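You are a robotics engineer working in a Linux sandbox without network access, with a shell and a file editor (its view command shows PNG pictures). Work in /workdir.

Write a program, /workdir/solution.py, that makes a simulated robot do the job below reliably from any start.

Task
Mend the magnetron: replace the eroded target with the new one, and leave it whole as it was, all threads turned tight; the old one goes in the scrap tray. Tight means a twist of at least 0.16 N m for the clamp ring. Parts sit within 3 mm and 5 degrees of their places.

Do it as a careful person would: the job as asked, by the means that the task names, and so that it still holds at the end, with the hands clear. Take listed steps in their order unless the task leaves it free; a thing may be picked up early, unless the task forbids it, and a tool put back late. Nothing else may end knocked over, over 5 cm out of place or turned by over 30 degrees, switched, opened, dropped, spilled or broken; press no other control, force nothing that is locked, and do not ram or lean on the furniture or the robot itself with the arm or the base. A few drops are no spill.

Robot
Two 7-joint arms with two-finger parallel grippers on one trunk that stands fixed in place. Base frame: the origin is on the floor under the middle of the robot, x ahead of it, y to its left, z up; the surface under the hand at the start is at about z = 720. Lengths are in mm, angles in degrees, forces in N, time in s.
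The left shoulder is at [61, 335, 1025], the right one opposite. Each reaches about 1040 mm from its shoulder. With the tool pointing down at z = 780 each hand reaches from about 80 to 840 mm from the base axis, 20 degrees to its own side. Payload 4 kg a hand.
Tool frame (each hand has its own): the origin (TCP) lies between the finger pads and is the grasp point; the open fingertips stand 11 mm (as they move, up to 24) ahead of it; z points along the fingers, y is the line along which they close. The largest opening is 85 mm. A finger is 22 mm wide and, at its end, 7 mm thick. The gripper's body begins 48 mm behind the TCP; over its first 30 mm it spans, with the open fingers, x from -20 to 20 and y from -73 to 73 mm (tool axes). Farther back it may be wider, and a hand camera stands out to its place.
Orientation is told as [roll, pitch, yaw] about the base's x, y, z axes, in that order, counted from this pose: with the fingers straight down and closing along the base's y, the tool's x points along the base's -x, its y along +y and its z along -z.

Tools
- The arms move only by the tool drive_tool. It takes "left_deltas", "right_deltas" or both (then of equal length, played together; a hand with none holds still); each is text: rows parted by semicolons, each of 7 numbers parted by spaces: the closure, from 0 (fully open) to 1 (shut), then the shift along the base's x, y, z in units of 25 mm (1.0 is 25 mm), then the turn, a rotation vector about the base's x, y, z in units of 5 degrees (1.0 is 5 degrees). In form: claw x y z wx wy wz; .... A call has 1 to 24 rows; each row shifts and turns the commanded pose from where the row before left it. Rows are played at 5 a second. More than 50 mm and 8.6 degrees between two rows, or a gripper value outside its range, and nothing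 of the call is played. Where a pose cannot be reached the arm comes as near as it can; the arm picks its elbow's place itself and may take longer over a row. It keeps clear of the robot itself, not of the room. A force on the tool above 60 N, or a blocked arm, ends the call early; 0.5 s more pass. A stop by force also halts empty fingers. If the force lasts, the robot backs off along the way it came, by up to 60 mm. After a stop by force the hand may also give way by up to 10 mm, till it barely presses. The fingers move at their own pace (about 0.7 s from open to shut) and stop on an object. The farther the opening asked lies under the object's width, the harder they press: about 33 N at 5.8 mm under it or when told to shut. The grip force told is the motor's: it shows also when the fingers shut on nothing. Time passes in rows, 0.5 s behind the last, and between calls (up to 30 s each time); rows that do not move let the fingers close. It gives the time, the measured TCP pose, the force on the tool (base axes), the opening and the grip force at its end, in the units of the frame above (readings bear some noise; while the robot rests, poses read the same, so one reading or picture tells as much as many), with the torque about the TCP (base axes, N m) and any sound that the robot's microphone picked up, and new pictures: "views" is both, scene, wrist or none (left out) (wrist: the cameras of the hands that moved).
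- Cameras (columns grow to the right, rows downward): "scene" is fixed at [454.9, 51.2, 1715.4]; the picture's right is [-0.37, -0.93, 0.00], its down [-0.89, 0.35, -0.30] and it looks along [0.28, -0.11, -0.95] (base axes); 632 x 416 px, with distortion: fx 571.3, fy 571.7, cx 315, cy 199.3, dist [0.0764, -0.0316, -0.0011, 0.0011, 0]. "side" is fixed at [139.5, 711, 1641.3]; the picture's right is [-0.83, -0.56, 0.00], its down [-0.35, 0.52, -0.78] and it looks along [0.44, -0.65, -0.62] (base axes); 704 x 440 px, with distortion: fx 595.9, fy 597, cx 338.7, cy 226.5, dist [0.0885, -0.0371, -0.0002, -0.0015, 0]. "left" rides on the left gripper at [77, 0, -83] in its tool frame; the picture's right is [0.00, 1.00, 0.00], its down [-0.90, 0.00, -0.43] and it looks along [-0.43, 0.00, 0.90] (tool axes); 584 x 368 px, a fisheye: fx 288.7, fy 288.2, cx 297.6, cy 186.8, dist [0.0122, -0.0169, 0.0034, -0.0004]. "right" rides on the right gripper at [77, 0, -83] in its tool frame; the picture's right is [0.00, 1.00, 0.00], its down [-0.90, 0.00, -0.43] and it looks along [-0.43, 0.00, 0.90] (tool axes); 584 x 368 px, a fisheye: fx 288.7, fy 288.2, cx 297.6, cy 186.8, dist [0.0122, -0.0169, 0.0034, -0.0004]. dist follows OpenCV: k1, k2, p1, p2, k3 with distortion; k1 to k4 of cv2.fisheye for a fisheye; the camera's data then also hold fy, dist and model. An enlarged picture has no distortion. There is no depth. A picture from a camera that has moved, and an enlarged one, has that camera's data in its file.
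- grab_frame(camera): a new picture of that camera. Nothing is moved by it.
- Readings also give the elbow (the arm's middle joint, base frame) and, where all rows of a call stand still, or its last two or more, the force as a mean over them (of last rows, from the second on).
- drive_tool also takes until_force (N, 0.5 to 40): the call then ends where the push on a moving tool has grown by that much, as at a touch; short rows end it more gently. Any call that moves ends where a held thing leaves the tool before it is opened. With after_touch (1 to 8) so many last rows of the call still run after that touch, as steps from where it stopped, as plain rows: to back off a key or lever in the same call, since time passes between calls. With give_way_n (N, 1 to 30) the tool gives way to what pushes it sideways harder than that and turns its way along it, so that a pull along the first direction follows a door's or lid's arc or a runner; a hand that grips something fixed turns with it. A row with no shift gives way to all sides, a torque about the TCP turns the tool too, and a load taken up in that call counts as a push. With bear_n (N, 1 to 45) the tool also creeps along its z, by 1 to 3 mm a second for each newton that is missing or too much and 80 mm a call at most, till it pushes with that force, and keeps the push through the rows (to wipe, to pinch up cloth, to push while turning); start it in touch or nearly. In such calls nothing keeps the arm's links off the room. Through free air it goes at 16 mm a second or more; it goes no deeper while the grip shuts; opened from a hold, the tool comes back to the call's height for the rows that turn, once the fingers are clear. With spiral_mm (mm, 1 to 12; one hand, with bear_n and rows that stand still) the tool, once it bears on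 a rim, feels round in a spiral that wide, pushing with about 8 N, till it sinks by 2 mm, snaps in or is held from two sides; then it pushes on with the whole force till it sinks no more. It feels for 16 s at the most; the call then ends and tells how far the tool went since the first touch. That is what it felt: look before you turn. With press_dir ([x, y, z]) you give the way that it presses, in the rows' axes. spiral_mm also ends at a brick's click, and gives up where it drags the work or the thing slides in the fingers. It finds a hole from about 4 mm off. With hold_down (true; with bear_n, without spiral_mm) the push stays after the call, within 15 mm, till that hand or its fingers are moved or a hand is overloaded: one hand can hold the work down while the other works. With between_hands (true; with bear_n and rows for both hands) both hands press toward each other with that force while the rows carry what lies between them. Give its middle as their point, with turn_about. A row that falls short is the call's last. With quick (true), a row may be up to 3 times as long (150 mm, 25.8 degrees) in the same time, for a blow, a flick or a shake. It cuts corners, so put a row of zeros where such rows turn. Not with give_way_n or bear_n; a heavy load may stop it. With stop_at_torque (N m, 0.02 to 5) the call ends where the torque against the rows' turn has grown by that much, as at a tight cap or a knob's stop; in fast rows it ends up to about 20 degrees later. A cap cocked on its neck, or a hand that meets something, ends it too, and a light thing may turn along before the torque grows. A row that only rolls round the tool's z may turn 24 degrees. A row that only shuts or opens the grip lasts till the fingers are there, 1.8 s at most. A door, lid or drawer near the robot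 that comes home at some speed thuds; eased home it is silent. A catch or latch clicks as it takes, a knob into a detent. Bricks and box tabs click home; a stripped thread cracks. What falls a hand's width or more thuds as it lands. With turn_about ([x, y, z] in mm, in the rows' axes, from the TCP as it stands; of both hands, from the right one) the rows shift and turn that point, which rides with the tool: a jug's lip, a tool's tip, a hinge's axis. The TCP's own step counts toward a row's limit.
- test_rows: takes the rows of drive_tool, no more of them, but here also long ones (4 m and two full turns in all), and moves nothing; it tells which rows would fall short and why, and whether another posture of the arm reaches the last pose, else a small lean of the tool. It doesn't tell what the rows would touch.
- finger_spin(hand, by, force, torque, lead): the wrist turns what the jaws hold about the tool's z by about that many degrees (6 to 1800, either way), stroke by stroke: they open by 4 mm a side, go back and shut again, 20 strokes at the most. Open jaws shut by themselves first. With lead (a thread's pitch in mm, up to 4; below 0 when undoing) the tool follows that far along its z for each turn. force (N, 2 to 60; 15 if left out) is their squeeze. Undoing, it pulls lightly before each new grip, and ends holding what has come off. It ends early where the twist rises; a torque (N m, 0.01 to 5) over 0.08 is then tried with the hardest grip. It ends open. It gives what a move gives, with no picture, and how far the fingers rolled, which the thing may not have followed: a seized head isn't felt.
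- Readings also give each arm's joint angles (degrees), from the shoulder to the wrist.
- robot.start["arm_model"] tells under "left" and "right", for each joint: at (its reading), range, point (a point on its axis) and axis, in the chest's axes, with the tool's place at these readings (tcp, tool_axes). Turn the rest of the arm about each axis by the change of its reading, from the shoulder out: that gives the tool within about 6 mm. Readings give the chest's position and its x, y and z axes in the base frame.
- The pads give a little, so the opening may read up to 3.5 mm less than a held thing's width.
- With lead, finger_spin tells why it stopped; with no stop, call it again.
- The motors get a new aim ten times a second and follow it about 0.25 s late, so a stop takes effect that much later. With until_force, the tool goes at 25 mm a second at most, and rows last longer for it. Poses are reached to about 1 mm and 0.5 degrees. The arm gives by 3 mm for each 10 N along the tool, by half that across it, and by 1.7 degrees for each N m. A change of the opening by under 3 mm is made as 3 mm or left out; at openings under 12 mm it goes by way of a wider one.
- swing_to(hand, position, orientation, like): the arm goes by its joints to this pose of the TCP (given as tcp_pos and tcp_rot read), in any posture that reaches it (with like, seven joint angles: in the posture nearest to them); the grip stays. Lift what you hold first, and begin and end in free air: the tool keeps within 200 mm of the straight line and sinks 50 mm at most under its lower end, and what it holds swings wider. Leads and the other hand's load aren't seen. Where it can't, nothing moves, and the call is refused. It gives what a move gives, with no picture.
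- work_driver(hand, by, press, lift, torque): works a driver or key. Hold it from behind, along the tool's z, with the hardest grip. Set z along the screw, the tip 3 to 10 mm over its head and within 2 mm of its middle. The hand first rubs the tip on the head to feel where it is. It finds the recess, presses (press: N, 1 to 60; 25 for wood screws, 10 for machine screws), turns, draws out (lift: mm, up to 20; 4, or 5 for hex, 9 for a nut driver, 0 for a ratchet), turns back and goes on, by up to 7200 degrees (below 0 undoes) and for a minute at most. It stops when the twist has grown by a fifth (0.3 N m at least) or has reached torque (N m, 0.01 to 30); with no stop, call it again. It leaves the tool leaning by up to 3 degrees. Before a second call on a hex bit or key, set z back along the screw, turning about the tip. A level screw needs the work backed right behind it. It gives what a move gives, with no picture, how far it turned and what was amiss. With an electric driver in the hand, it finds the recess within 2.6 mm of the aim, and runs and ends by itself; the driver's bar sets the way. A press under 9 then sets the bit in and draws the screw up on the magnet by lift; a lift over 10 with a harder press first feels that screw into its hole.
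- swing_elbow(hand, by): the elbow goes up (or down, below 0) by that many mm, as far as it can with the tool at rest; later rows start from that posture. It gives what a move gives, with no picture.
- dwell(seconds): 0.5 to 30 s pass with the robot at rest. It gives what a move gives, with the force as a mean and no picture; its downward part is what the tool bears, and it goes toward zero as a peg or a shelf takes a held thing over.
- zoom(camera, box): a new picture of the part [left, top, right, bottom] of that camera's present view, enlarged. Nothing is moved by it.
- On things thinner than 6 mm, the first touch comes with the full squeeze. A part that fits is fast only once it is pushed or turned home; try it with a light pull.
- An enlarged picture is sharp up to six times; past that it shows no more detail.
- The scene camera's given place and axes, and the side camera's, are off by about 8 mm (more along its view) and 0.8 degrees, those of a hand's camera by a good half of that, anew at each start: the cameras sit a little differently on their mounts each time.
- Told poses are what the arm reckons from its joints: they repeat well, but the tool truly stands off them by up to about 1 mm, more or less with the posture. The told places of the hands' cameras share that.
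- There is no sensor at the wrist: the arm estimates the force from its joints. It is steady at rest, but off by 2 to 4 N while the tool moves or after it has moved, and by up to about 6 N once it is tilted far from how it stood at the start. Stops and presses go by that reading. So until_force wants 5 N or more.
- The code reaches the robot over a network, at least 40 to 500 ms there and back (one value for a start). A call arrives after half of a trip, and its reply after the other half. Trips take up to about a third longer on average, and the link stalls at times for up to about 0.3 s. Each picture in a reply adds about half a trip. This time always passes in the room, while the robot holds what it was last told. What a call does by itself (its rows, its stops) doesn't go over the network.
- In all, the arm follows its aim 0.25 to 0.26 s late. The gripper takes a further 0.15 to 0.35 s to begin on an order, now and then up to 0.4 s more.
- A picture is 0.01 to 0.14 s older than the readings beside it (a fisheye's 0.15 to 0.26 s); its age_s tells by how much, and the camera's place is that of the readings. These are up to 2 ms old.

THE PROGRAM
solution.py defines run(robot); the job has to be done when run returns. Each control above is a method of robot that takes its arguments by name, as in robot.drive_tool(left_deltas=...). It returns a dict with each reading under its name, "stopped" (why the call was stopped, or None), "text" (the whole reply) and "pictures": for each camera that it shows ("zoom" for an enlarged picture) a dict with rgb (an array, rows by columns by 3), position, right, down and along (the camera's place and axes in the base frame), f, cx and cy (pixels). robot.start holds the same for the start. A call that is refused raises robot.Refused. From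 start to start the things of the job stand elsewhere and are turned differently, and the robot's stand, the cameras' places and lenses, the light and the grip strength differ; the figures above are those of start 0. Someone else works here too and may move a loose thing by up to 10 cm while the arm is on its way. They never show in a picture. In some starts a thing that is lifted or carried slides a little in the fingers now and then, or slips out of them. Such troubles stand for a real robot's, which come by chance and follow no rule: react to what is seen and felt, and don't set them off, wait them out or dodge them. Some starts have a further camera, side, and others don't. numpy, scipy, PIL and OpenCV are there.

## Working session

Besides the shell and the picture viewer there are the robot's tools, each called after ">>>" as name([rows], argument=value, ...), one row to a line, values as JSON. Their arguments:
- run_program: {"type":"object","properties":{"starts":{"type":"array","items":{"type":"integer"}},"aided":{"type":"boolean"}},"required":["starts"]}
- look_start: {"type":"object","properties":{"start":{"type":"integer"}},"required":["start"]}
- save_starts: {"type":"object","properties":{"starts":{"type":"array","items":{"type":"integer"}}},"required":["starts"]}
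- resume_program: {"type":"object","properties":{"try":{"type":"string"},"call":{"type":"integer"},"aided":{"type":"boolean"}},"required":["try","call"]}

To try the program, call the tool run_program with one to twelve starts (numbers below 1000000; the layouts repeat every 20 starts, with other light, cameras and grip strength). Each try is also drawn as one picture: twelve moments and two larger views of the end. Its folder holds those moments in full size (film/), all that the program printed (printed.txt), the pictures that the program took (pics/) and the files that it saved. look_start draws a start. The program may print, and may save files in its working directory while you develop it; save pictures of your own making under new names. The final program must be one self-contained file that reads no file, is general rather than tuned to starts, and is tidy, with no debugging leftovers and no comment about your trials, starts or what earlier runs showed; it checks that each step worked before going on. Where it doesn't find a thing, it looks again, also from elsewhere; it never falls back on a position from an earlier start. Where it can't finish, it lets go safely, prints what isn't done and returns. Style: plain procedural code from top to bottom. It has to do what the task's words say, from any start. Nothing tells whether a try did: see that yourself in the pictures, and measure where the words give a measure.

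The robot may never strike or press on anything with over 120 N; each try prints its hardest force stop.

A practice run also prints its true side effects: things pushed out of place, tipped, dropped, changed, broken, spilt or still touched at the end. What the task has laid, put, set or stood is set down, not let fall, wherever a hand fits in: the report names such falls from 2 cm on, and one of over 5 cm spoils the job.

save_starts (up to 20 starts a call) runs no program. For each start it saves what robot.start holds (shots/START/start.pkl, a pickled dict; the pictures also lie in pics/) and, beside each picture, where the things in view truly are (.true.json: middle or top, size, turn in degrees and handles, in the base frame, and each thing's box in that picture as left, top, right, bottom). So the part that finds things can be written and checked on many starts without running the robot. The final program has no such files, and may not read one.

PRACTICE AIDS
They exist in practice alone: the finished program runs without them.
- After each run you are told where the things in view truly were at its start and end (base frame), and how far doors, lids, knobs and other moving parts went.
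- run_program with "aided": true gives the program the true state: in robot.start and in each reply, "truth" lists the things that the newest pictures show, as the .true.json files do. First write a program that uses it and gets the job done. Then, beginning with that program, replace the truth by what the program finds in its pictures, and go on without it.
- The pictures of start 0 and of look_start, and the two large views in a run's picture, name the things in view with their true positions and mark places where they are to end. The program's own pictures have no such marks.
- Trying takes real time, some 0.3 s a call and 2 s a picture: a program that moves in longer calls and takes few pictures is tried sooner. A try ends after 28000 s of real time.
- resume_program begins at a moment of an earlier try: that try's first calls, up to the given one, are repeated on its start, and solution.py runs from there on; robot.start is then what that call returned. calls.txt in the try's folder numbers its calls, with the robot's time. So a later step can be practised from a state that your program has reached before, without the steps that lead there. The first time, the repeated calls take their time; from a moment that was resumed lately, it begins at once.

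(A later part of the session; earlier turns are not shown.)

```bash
    if abs(rows @ solution - sides).max() > 4:
        raise RuntimeError("the %s hand's views of the magnetron do not agree" % hand)
    mount_fix[hand], gun_for[hand] = (turn, solution[:3]), at_height(solution[3:], TABLE)
    for name in [name for name in where if is_on_gun(name)]:
        where[name] = at_height(gun_for[hand], where[name][0][2]), UP


def find_tray(robot, near):
    for hand, pic in overviews(robot, near):
        score, middle, yaw = match_tray(pic, pic["position"] + [100, 0, 0], 300)
        if score > 0.85:
            scene["tray"] = middle, yaw
            return
    raise RuntimeError("the scrap tray is not to be seen")


def glance(robot, hand, name):
    """Looks whether a standing part is about where it was last seen."""
    foot, axis = where[name]
    if tilt_of(axis) > 10:
        return False
    middle = middle_of(name)
    travel(robot, hand, middle, top_of(name) + 45, aim[hand][3] if level_distance(middle, aim[hand]) < 20 else 0)
    pic = close_up(robot, hand, middle, RADIUS[name] + 32)
    score, foot, axis = match_near(pic, shape_of(name), foot, axis, 12, (-4, 0, 4))
    if score > SEEN and is_possible(name, foot, axis):
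        where[name] = foot, axis
        return True
    return False


def examine(robot, hand, name, place):
    """Looks from two sides for a part in any pose near a place."""
    pics = []
    for yaw in (90, 0):
        travel(robot, hand, place, EXAMINE_Z, yaw * SIDE[hand])
        pics.append(close_up(robot, hand, place, 85))
    score, foot, axis = identify(pics, name, place)
    if score > SEEN:
        where[name] = foot, -axis if name.endswith("target") and axis[2] < 0 else axis
        where[name] = foot + (axis - where[name][1]) * HEIGHT[name] / 2, where[name][1]
    return score > SEEN


def places_to_examine(robot, name, near):
    """Yields the places where pictures from high above seem to show a part."""
    poses = [(resting_foot(name, axis, np.zeros(3)), axis) for axis in resting_axes(name)]
    poses.append((STAND_HEIGHT * UP, UP))
    gun = where["cathode"][0]
    for hand, pic in overviews(robot, near):
        found = []
        for place in likely_places(pic, shape_of(name), poses, 8):
            is_known = any(level_distance(place, middle_of(other)) < 20 for other in where if other != name)
            if not is_known and place[0] < max(gun[0] + 150, scene["tray"][0][0] + 70) and len(found) < 4:
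                found.append(identify([close_up(robot, hand, place, 75)], name, place))
                if found[-1][0] > SURE:
                    break
        yield from (foot + axis * HEIGHT[name] / 2 for score, foot, axis in best_first(found) if score > PERHAPS)


def ready_hand(robot, *points):
    hand = hand_for(*points)
    if hand not in mount_fix:
        calibrate(robot, hand)
    return hand


def locate(robot, name, goal):
    """Finds a part, first where it was last seen; returns the hand that is over it and is to take it to goal."""
    gun = where["cathode"][0]
    near = middle_of(name) if name in where else gun
    if name in where:
        hand = ready_hand(robot, near, goal)
        if glance(robot, hand, name) or examine(robot, hand, name, near):
            return hand
    for place in places_to_examine(robot, name, near):
        hand = ready_hand(robot, place, goal)
        if examine(robot, hand, name, place):
            return hand
    raise RuntimeError("the %s is not to be seen" % name)


# ---------------------------------------------------------------- room for the hand

def top_of_gun(without):
    return max(top_of(name) for name in where if name != without and is_on_gun(name))


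def obstacles(without):
    """All that is known to stand on the table, as upright posts (x, y, radius, top)."""
    gun, (tray, yaw) = where["cathode"][0], scene["tray"]
    posts = [(*gun[:2], RADIUS["cathode"], TABLE + 17), (*gun[:2], 30, top_of_gun(without)),
             (*tray[:2], TRAY_SIZE[1] / 2, tray[2])]
    along, across = direction(yaw, 90) * TRAY_SIZE[0] / 2, direction(yaw + 90, 90) * TRAY_SIZE[1] / 2
    for t in np.linspace(-1, 1, 17):
        walls = (t * along + across, t * along - across, t * across + along, t * across - along)
        posts += [(*(tray + wall)[:2], 2, TABLE + TRAY_RIM) for wall in walls]
    for name in where:
        if name != without and not is_on_gun(name):
            radius = np.hypot(RADIUS[name], np.hypot(*where[name][1][:2]) * HEIGHT[name] / 2)
            posts.append((*middle_of(name)[:2], radius, top_of(name)))
    return np.array(posts + scene["stand"] + scene["blocked"])


def crowding(posts, point, yaw, lean, opening):
    """How far the open hand, taken as a set of balls, comes too near the posts and the table."""
    y = opening / 2
    half = [(6, y + 5, 13, 5), (-6, y + 5, 13, 5), (4, y + 7, 0, 7), (-4, y + 7, 0, 7), (0, y + 7, -15, 10),
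            (0, y + 17, -35, 14), (0, y + 15, -60, 16), (62, 25, -135, 30)]
    balls = np.array(half + [(x, -y, z, r) for x, y, z, r in half]
                     + [(0, 0, -90, 42), (0, 0, -150, 45), (0, 0, -210, 45), (79, 0, -96, 26)])
    centres = point + attitude(yaw, lean).apply(balls[:, :3] @ TOOL_DOWN)
    beside = np.linalg.norm(centres[:, None, :2] - posts[:, :2], axis=2) - posts[:, 2]
    gaps = np.hypot(np.maximum(beside, 0), np.maximum(centres[:, 2:] - posts[:, 3], 0)).min(1) - balls[:, 3]
    over_table = centres[:, 2] - balls[:, 3] - TABLE
    return float(np.square(np.maximum(6 - gaps, 0)).sum() + np.square(np.minimum(over_table, 0)).sum())


def free_spot(name, hands, near, room, ahead):
    """The point of the table nearest to near that has room round it, so far in front of the gun."""
    gun, posts = where["cathode"][0], obstacles(name)
    spots = [gun + [-dx, dy, 0] for dx in range(ahead, 271, 10) for dy in range(-400, 401, 10)
             if abs(dy) < 240 or dx > 160]
    spots = np.array([spot for spot in spots if all(20 < spare_reach(hand, spot) < 340 for hand in hands)])
    gaps = (np.linalg.norm(spots[:, None, :2] - posts[:, :2], axis=2) - posts[:, 2]).min(1)
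    costs = np.linalg.norm(spots[:, :2] - near[:2], axis=1) + 20 * np.maximum(room - gaps, 0)
    return spots[costs.argmin()]


def turning_yaw(hand, place):
    """The yaw at which the hand leans across the line from its shoulder, where the wrist is freest."""
    x, y, _ = place - shoulder(hand)
    return np.degrees(np.arctan2(y, x)) + 90 * SIDE[hand]


def grip_point(name, yaw, lean):
    """Where the grasp point goes: toward the end that faces the hand, and clear of what the part rests on."""
    axis, to_hand = where[name][1], direction(yaw, lean)
    along = to_hand @ axis
    return middle_of(name) + np.clip(2 * along, -1, 1) * (GRIP[name] - HEIGHT[name] / 2) * axis + 7 * (to_hand - along * axis)


def choose_grip(hand, name, failed_yaws):
    """The yaw and lean with most room that take a part along its axis or square to it."""
    axis, posts = where[name][1], obstacles(name)
    if np.hypot(axis[0], axis[1]) < 0.06:
        grips = [(yaw * SIDE[hand], 0) for yaw in range(0, 180, 10)]
    else:
        bearing = np.degrees(np.arctan2(axis[1], axis[0]))
        yaws = [bearing + turn for turn in range(-360, 361, 180) if -5 <= (bearing + turn) * SIDE[hand] <= 275]
        grips = [(yaw, (np.degrees(np.arctan2(axis @ direction(yaw, 90), axis[2])) + 45) % 90 - 45) for yaw in yaws]

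    def cost(grip):
        repeats = sum(np.cos(np.radians(grip[0] - yaw)) ** 8 for yaw in failed_yaws)
        return crowding(posts, grip_point(name, *grip), *grip, 2 * RADIUS[name] + 14) + 40 * repeats + abs(grip[0]) / 200

    return min(grips, key=cost)


# ---------------------------------------------------------------- handling a part

def is_held(hand, name):
    return abs(now[hand + "_opening"] - (2 * RADIUS[name] - 2)) < 4.2


def let_go(robot, hand, name):
    set_fingers(robot, hand, 2 * RADIUS[name] + 12)
    go(robot, hand, aim[hand][:3] + 45 * direction(*aim[hand][3:]), step=15)


def grasp(robot, hand, name, yaw, lean):
    """Takes a part from above it; returns whether it is in the fingers."""
    point = grip_point(name, yaw, lean)
    claw[hand] = 1 - (2 * RADIUS[name] + 14) / 85
    go(robot, hand, yaw=yaw)
    go(robot, hand, point + 45 * direction(yaw, lean), yaw, lean, step=25)
    error = lag(robot, hand)
    if np.linalg.norm(error) > 6:
        raise RuntimeError("the %s is out of reach" % name)
    if not go(robot, hand, point + error, step=4, until_force=10):
        set_fingers(robot, hand, 0)
        if is_held(hand, name):
            return True
    let_go(robot, hand, name)
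    return False


def hold_of(hand, name):
    """The part's middle and axis in tool axes; the pads centre it between them."""
    position, axes = tool(hand)
    return (middle_of(name) - position) @ axes * [1, 0, 1], unit(where[name][1] @ axes * [1, 0, 1])


def follow(hand, name, hold):
    """Notes where a held part is now."""
    position, axes = tool(hand)
    where[name] = position + axes @ (hold[0] - hold[1] * HEIGHT[name] / 2), axes @ hold[1]


def point_for(name, hold, place, yaw, lean):
    """The grasp point at which a held part just rests on a place."""
    axes = attitude(yaw, lean).as_matrix() @ TOOL_DOWN
    return resting_foot(name, axes @ hold[1], place) - axes @ (hold[0] - hold[1] * HEIGHT[name] / 2)


def carry(robot, hand, name, hold, place, yaw, lean, height):
    """Lifts a held part till its underside is at height and takes it over a place; returns whether it got there."""
    lifted = point_for(name, hold, at_height(place, height), *aim[hand][3:])
    stopped = go(robot, hand, at_height(aim[hand], max(lifted[2], aim[hand][2])), step=5, until_force=25)
    stopped = stopped or go(robot, hand, point_for(name, hold, at_height(place, height), yaw, lean), yaw, lean, step=15)
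    follow(hand, name, hold)
    return not stopped and is_held(hand, name)


def lower(robot, hand, name, hold, place):
    """Lowers a held part till it touches; returns how far above the place that was."""
    point = point_for(name, hold, place, *aim[hand][3:])
    below = point + lag(robot, hand) * [1, 1, 0]
    if not go(robot, hand, at_height(below, min(aim[hand][2], point[2] + 10)), step=4, until_force=8):
        go(robot, hand, below - 8 * UP, step=2, until_force=6)
    follow(hand, name, hold)
    return tool(hand)[0][2] - point[2]


def seat(robot, hand, name, hold, place):
    """Looks how the part sits in the fingers, sets it upright over the gun's axis and eases it home."""
    pic = close_up(robot, hand, middle_of(name), RADIUS[name] + 24)
    score, foot, axis = match_near(pic, shape_of(name), *where[name], 9, (-9, -6, -3, 0, 3))
    if score > PERHAPS:
        position, axes = tool(hand)
        hold = (foot + axis * HEIGHT[name] / 2 - position) @ axes, unit(axis @ axes * [1, 0, 1])
    yaw, askew = aim[hand][3], np.degrees(np.arctan2(hold[1][0], -hold[1][2]))
    lean = askew if abs(askew) > 1 else 0
    go(robot, hand, point_for(name, hold, at_height(place, top_of_gun(name) + 4), yaw, lean), yaw, lean, step=4)
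    if is_held(hand, name) and lower(robot, hand, name, hold, place) > 1.2 and is_held(hand, name):
        play(robot, hand, [aim[hand]] * 2, bear_n=10, spiral_mm=3, press_dir=[0, 0, -1])
        take_up_aim(hand, yaw)
        follow(hand, name, hold)


def place_for(hand, name, goal):
    gun = gun_for.get(hand, where["cathode"][0])
    if goal == "gun":
        return gun + (SEAT[name] + (THREAD_LENGTH if name == "ring" else 0)) * UP
    if goal == "tray":
        return scene["tray"][0]
    if goal == "turning place":
        return free_spot(name, [hand], middle_of(name), 165, 190)
    return free_spot(name, SIDE, gun - [15, 0, 0], 75, 0)


def deliver(robot, hand, name, goal, yaw, lean=0):
    """Takes a held part to goal, sets it down and lets go; a place that turns out to be taken is given up."""
    hold = hold_of(hand, name)
    for _ in range(3):
        place = place_for(hand, name, goal)
        stays = level_distance(place, middle_of(name)) < 25 and goal == "turning place"
        height = TABLE + 25 if stays else max(TABLE + 70, top_of_gun(name) + 9)
        if not carry(robot, hand, name, hold, place, yaw, lean, height):
            break
        if goal == "gun":
            seat(robot, hand, name, hold, place)
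            break
        if goal == "tray":
            score, *tray = match_tray(wide_view(robot, hand), place, 120)
            if score > 0.3 and level_distance(tray[0], place) > 4:
                scene["tray"] = tray
                continue
        if abs(lower(robot, hand, name, hold, place)) < 8 or not is_held(hand, name):
            break
        scene["blocked"].append((*place[:2], 30, TABLE + 60))
    if is_held(hand, name):
        if where[name][0][2] + underside(name, where[name][1]) > place[2] + 8 and not now["stopped"]:
            go(robot, hand, at_height(aim[hand], TABLE + 15), step=3, until_force=8)
            follow(hand, name, hold)
    else:
        now.update(robot.dwell(seconds=2))
        where[name] = at_height(middle_of(name), TABLE + 20), direction(0, 90)
    let_go(robot, hand, name)


def has_arrived(hand, name, goal):
    foot, axis = where[name]
    if goal == "table":
        return tilt_of(axis) < 3 and abs(foot[2] - TABLE) < 2.5 and level_distance(foot, scene["tray"][0]) > 70
    place = place_for(hand, name, goal)
    if goal == "tray":
        return tilt_of(axis) < 4 and abs(foot[2] - place[2]) < 2.5 and level_distance(foot, place) < 12
    return tilt_of(axis) < 2.2 and abs(foot[2] - place[2]) < 1.4 and level_distance(foot, place) < 2.5


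def put(robot, name, goal):
    """Brings a part upright to the "gun", the "tray" or the "table", whatever becomes of it on the way."""
    failed_yaws = []
    for _ in range(14):
        end = place_for(scene["hand"], name, goal)
        hand = locate(robot, name, end)
        if has_arrived(hand, name, goal):
            return hand
        axis, middle = where[name][1], middle_of(name)
        yaw, lean = choose_grip(hand, name, failed_yaws)
        if tilt_of(axis) < 45:
            step = (goal if spare_reach(hand, end) > 0 else "table", yaw)
        else:
            across = turning_yaw(hand, place_for(hand, name, "turning place"))
            is_lying, ahead = tilt_of(axis) < 135, direction(across, 90)
            is_aligned = axis @ ahead > 0.95 if is_lying else axis[2] < -0.99
            if is_aligned and level_distance(middle, place_for(hand, name, "turning place")) < 20:
                yaw = across + is_lying * np.degrees(np.arcsin(np.cross(ahead, unit(at_height(axis, 0)))[2]))
                lean = TURNING_LEANS[0] + is_lying * (tilt_of(axis) - 90)
                step = ("turning place", yaw, TURNING_LEANS[1])
            else:
                is_reversed = is_lying and axis @ direction(yaw, 90) < 0
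                step = ("turning place", across + 180 * SIDE[hand] * is_reversed)
        if grasp(robot, hand, name, yaw, lean):
            deliver(robot, hand, name, *step)
        else:
            failed_yaws.append(yaw)
    raise RuntimeError("the %s could not be brought to the %s" % (name, goal))


# ---------------------------------------------------------------- the clamp ring

def take_ring(robot, hand, angle):
    """Brings the open fingers round the ring on its thread, at the yaw from which a stroke of angle begins."""
    where["ring"] = at_height(gun_for[hand], where["ring"][0][2]), UP
    if not grasp(robot, hand, "ring", stroke_start(hand, angle), 0):
        raise RuntimeError("the clamp ring cannot be gripped")


def stroke_start(hand, angle):
    return 135 * SIDE[hand] - angle / 2


def stroke(robot, hand, angle, **options):
    """Turns the ring by angle about the upright, following its thread; the hand first swings back if need be."""
    start = stroke_start(hand, angle)
    if abs(aim[hand][3] - start) > 1:
        set_fingers(robot, hand, 62)
        go(robot, hand, yaw=start, lean=0)
        set_fingers(robot, hand, 0)
    if not is_held(hand, "ring"):
        raise RuntimeError("the clamp ring is not in the fingers")
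    return go(robot, hand, aim[hand][:3] + PITCH * angle / 360 * UP, start + angle, **options)


def remove_ring(robot):
    """Unscrews the ring till a light pull lifts it, and sets it on the table."""
    hand = locate(robot, "ring", where["cathode"][0])
    take_ring(robot, hand, STROKE)
    hold = hold_of(hand, "ring")
    for count in range(1, 11):
        stroke(robot, hand, STROKE)
        if count * STROKE > 360 * (THREAD_LENGTH / PITCH + 0.5):
            before = aim[hand][:3]
            if not go(robot, hand, before + 6 * UP, step=1, until_force=8) or not is_held(hand, "ring"):
                follow(hand, "ring", hold)
                deliver(robot, hand, "ring", "table", aim[hand][3])
                put(robot, "ring", "table")
                return
            go(robot, hand, before, lean=0)
    raise RuntimeError("the clamp ring does not come off")


def tighten_ring(robot, hand):
    """Screws the ring down till it turns no farther at TIGHT_TORQUE; returns whether it then sits in its place."""
    take_ring(robot, hand, -STROKE)
    for _ in range(int(360 * THREAD_LENGTH / PITCH / STROKE)):
        if stroke(robot, hand, -STROKE, stop_at_torque=0.5):
            break
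    is_tight = False
    for _ in range(5):
        yaw, wrist = aim[hand][3], now[hand + "_joint angles"][6]
        now.update(robot.finger_spin(hand=hand, by=400, force=30, lead=PITCH, torque=TIGHT_TORQUE))
        take_up_aim(hand, yaw - SIDE[hand] * (now[hand + "_joint angles"][6] - wrist))
        is_tight = "torque" in (now["stopped"] or "") and abs(now["fingers rolled"]) < 30
        if is_tight:
            break
    let_go(robot, hand, "ring")
    where["ring"] = gun_for[hand] + SEAT["ring"] * UP, UP
    locate(robot, "ring", where["cathode"][0])
    foot, axis = where["ring"]
    return is_tight and is_on_gun("ring") and abs(foot[2] - TABLE - SEAT["ring"]) < 1.3 and tilt_of(axis) < 2.2


def clamp_new_target(robot):
    for _ in range(3):
        put(robot, "new target", "gun")
        if tighten_ring(robot, put(robot, "ring", "gun")):
            return
        remove_ring(robot)
    raise RuntimeError("the clamp ring does not tighten in its place")


# ---------------------------------------------------------------- the job

def look_round(robot):
    """Finds the gun, the scrap tray and the new target."""
    for hand in SIDE:
        stow(robot, hand)
    find_gun(robot)
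    gun = where["cathode"][0]
    ready_hand(robot, gun)
    find_tray(robot, gun)
    locate(robot, "new target", gun)
    foot = where["new target"][0]
    scene["stand"] = [(*foot[:2], 26, TABLE + 4), (*foot[:2], 13, foot[2])]


def stand_back(robot):
    """Sets down whatever is still in the fingers and takes the hand away."""
    hand = scene["hand"]
    if hand:
        if claw[hand] == 1 and now[hand + "_opening"] > 10:
            go(robot, hand, at_height(aim[hand], TABLE + 15), step=2, until_force=6)
            set_fingers(robot, hand, min(85, now[hand + "_opening"] + 14))
        stow(robot, hand)


def run(robot):
    for state in (mount_fix, gun_for, where):
        state.clear()
    now.update(robot.start)
    scene.update(hand=None, stand=[], blocked=[])
    for hand in SIDE:
        take_up_aim(hand, 0)
        claw[hand] = 0
        mount[hand] = robot.start["pictures"][hand], *tool(hand)
    steps = [
        ("find the things", look_round, ()),
        ("take off the chimney", put, ("chimney", "table")),
        ("take off the ground shield", put, ("shield", "table")),
        ("unscrew the clamp ring", remove_ring, ()),
        ("put the eroded target in the scrap tray", put, ("old target", "tray")),
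        ("fit the new target and tighten the clamp ring", clamp_new_target, ()),
        ("put back the ground shield", put, ("shield", "gun")),
        ("put back the chimney", put, ("chimney", "gun")),
    ]
    for index, (_, step, arguments) in enumerate(steps):
        try:
            step(robot, *arguments)
        except (RuntimeError, robot.Refused) as trouble:
            print("Stopped: %s. Not done: %s." % (trouble, "; ".join(text for text, _, _ in steps[index:])))
            break
    else:
        print("The magnetron has its new target and is whole again; the eroded one is in the scrap tray.")
    stand_back(robot)
E
cat > hooks.py <<'E'


# ======== development hooks
import pickle, builtins, time, functools
np.set_printoptions(suppress=True, linewidth=200, precision=1, floatmode='fixed')
TRUE = {}; COUNT = [0]; DEPTH = [0]; SAVE = True
TNAME = {'chimney':'gun chimney','shield':'ground shield','ring':'clamp ring','old target':'eroded target','new target':'target'}
def log(*a):
    with open('log.txt', 'a') as f: builtins.print('%6.1f' % now.get('time', 0), '  ' * DEPTH[0] + ' '.join(str(x) for x in a), file=f)
def show(v):
    if isinstance(v, dict): return '{}'
    if isinstance(v, (float, np.floating)): return '%.2f' % v
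    if isinstance(v, np.ndarray): return str(v) if v.ndim == 1 and abs(np.linalg.norm(v) - 1) > 1e-6 else 'T%.1f@%d' % (tilt_of(v), np.degrees(np.arctan2(v[1], v[0]))) if v.ndim == 1 else 'M'
    if isinstance(v, (tuple, list)): return '(' + ','.join(show(x) for x in v) + ')'
    return str(v) if isinstance(v, (str, int, bool, np.bool_, type(None))) else ''
def traced(name, enter=False, extra=None):
    f = globals()[name]
    @functools.wraps(f)
    def g(*a, **k):
        if enter: log('>', name, *[show(x) for x in a])
        DEPTH[0] += enter; t0 = time.time()
        try: r = f(*a, **k)
        finally: DEPTH[0] -= enter
        if not enter or r is not None or extra: log(name, *([] if enter else [show(x) for x in a]), '->', show(r), extra(*a) if extra else '', '(%.0fs)' % (time.time() - t0) if time.time() - t0 > 3 and name in ('identify', 'likely_places') else '')
        return r
    globals()[name] = g
def vs(robot, hand, name, *a):
    t = TRUE.get(TNAME[name])
    return name in where and 'mid %s %s' % (middle_of(name), show(where[name][1])) + (' TRUE %s tilt %s' % (t['centre'], t['tilt']) if t else '')
def state(robot, hand, *a):
    return 'op %s F %s p %s r %s j7 %s' % (now[hand + '_opening'], now[hand + '_force'], now[hand + '_tcp_pos'], now[hand + '_tcp_rot'], now[hand + '_joint angles'][6])
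_corrected = corrected
def corrected(hand, pic):
    p = _corrected(hand, pic); COUNT[0] += 1
    if SAVE:
        d = {k: v for k, v in p.items() if k != 'rgb'}; d['png'] = cv2.imencode('.jpg', p['rgb'][:, :, ::-1], [1, 97])[1]
        pickle.dump(dict(tag='t%d' % now['time'], hand=hand, pic=d, where=dict(where), scene=dict(scene), truth=list(TRUE.values()), now={k: v for k, v in now.items() if k.startswith(('left', 'right', 'time'))}), open('ds_%03d.pkl' % COUNT[0], 'wb'))
    log('pic', COUNT[0]); return p
_play = play
def play(robot, hand, poses, **o):
    r = _play(robot, hand, poses, **o); e = np.linalg.norm(aim[hand][:3] - tool(hand)[0]); j = now[hand + '_joint angles']
    if r and 'as much as was asked' not in r or e > 5 or abs(j[6]) > 172 or 'spiral_mm' in o: log('!! play', hand, o, r, 'err %.1f' % e, 'aim', aim[hand], j)
    return r
class Spy:
    def __init__(s, r): s.r = r
    def __getattr__(s, n):
        f = getattr(s.r, n)
        if n in ('start', 'Refused'): return f
        def g(**k):
            r = f(**k)
            if n in ('zoom', 'grab_frame'): TRUE.clear(); TRUE.update({t['name']: t for t in r.get('truth') or []})
            if n == 'finger_spin': log('spin', r.get('fingers rolled'), r['stopped'])
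            if 'sound' in r['text'] or 'heard' in r['text']: log('SOUND', [l for l in r['text'].split('\n') if 'sound' in l or 'heard' in l])
            return r
        return g
for n in ('put', 'remove_ring', 'tighten_ring', 'find_gun', 'find_tray'): traced(n, True)
traced('calibrate', True, lambda r, h: 'shift %s rot %s gun %s' % (mount_fix[h][1], np.round(Rot.from_matrix(mount_fix[h][0]).as_rotvec(degrees=True) * 10), gun_for[h]))
traced('deliver', True, state)
for n in ('match_near', 'identify', 'likely_places', 'match_tray'): traced(n)
for n in ('glance', 'examine'): traced(n, False, vs)
for n in ('grasp', 'carry', 'lower'): traced(n, False, state)
_run = run
def run(robot):
    _run(Spy(robot)); log('END')
E
cat > build.sh <<'E'
#!/bin/sh
cd /workdir; cat dev/main.py dev/hooks.py "$@" > solution.py; python3 -c "import ast;ast.parse(open('solution.py').read())"
E
chmod +x build.sh; ./build.sh; wc main.py
```

```text
  935  5886 44193 main.py
```

>>> run_program(starts=[20], aided=true)

```text
start 20: the program ran to its end; ended at 571 s after 346 calls; force stops 0; side effects: none; picture: runs/015_start20/film.png
truly, at the start (base frame, mm): target middle [590.0, -210.0, 748.0], turned -90.0 degrees; ground shield middle [600.0, -40.0, 775.0], turned -90.0 degrees; gun chimney middle [600.0, -40.0, 815.0], turned -90.0 degrees; clamp ring middle [600.0, -40.0, 784.0], turned -90.0 degrees; eroded target middle [600.0, -40.0, 786.0], turned -90.0 degrees; scrap top [746.0, -127.0, 724.0], turned -90.0 degrees; coated wafer middle [555.0, -450.0, 755.0], turned 0.0 degrees; dummy wafer middle [585.0, -450.0, 755.0], turned 0.0 degrees; baffle disc middle [615.0, -450.0, 755.0], turned 0.0 degrees; coated wafer middle [645.0, -450.0, 755.0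], turned 0.0 degrees; coated wafer middle [675.0, -450.0, 755.0], turned 0.0 degrees; thumb nut middle [555.0, 310.0, 726.0], turned -90.0 degrees; scrap tray middle [746.0, -127.0, 732.0], turned -90.0 degrees; sulfur crucible middle [750.0, -525.0, 731.0], turned -84.0 degrees
truly, at the end (base frame, mm): target middle [590.0, -210.0, 748.0], turned -90.0 degrees; ground shield middle [522.0, 60.0, 749.0], turned -90.0 degrees; gun chimney middle [469.0, -39.0, 737.0], turned -90.0 degrees; clamp ring middle [510.0, -140.0, 730.0], turned -88.0 degrees; eroded target middle [409.0, -131.0, 724.0], turned -91.0 degrees; scrap top [746.0, -127.0, 724.0], turned -90.0 degrees; coated wafer middle [555.0, -450.0, 755.0], turned 0.0 degrees; dummy wafer middle [585.0, -450.0, 755.0], turned 0.0 degrees; thumb nut middle [555.0, 375.0, 726.0], turned -90.0 degrees; ceramic insulator middle [555.0, 445.0, 729.0], turned -90.0 degrees; thumb nut middle [555.0, 310.0, 726.0], turned -90.0 degrees; ceramic insulator middle [555.0, 505.0, 729.0], turned -90.0 degrees; baffle disc middle [615.0, -450.0, 755.0], turned 0.0 degrees; coated wafer middle [645.0, -450.0, 755.0], turned 0.0 degrees; emitter block middle [630.0, 455.0, 727.0], turned -86.0 degrees; water cap middle [640.0, 340.0, 731.0], turned -90.0 degrees
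Stopped: the old target could not be brought to the tray. Not done: put the eroded target in the scrap tray; fit the new target and tighten the clamp ring; put back the ground shield; put back the chimney.
```

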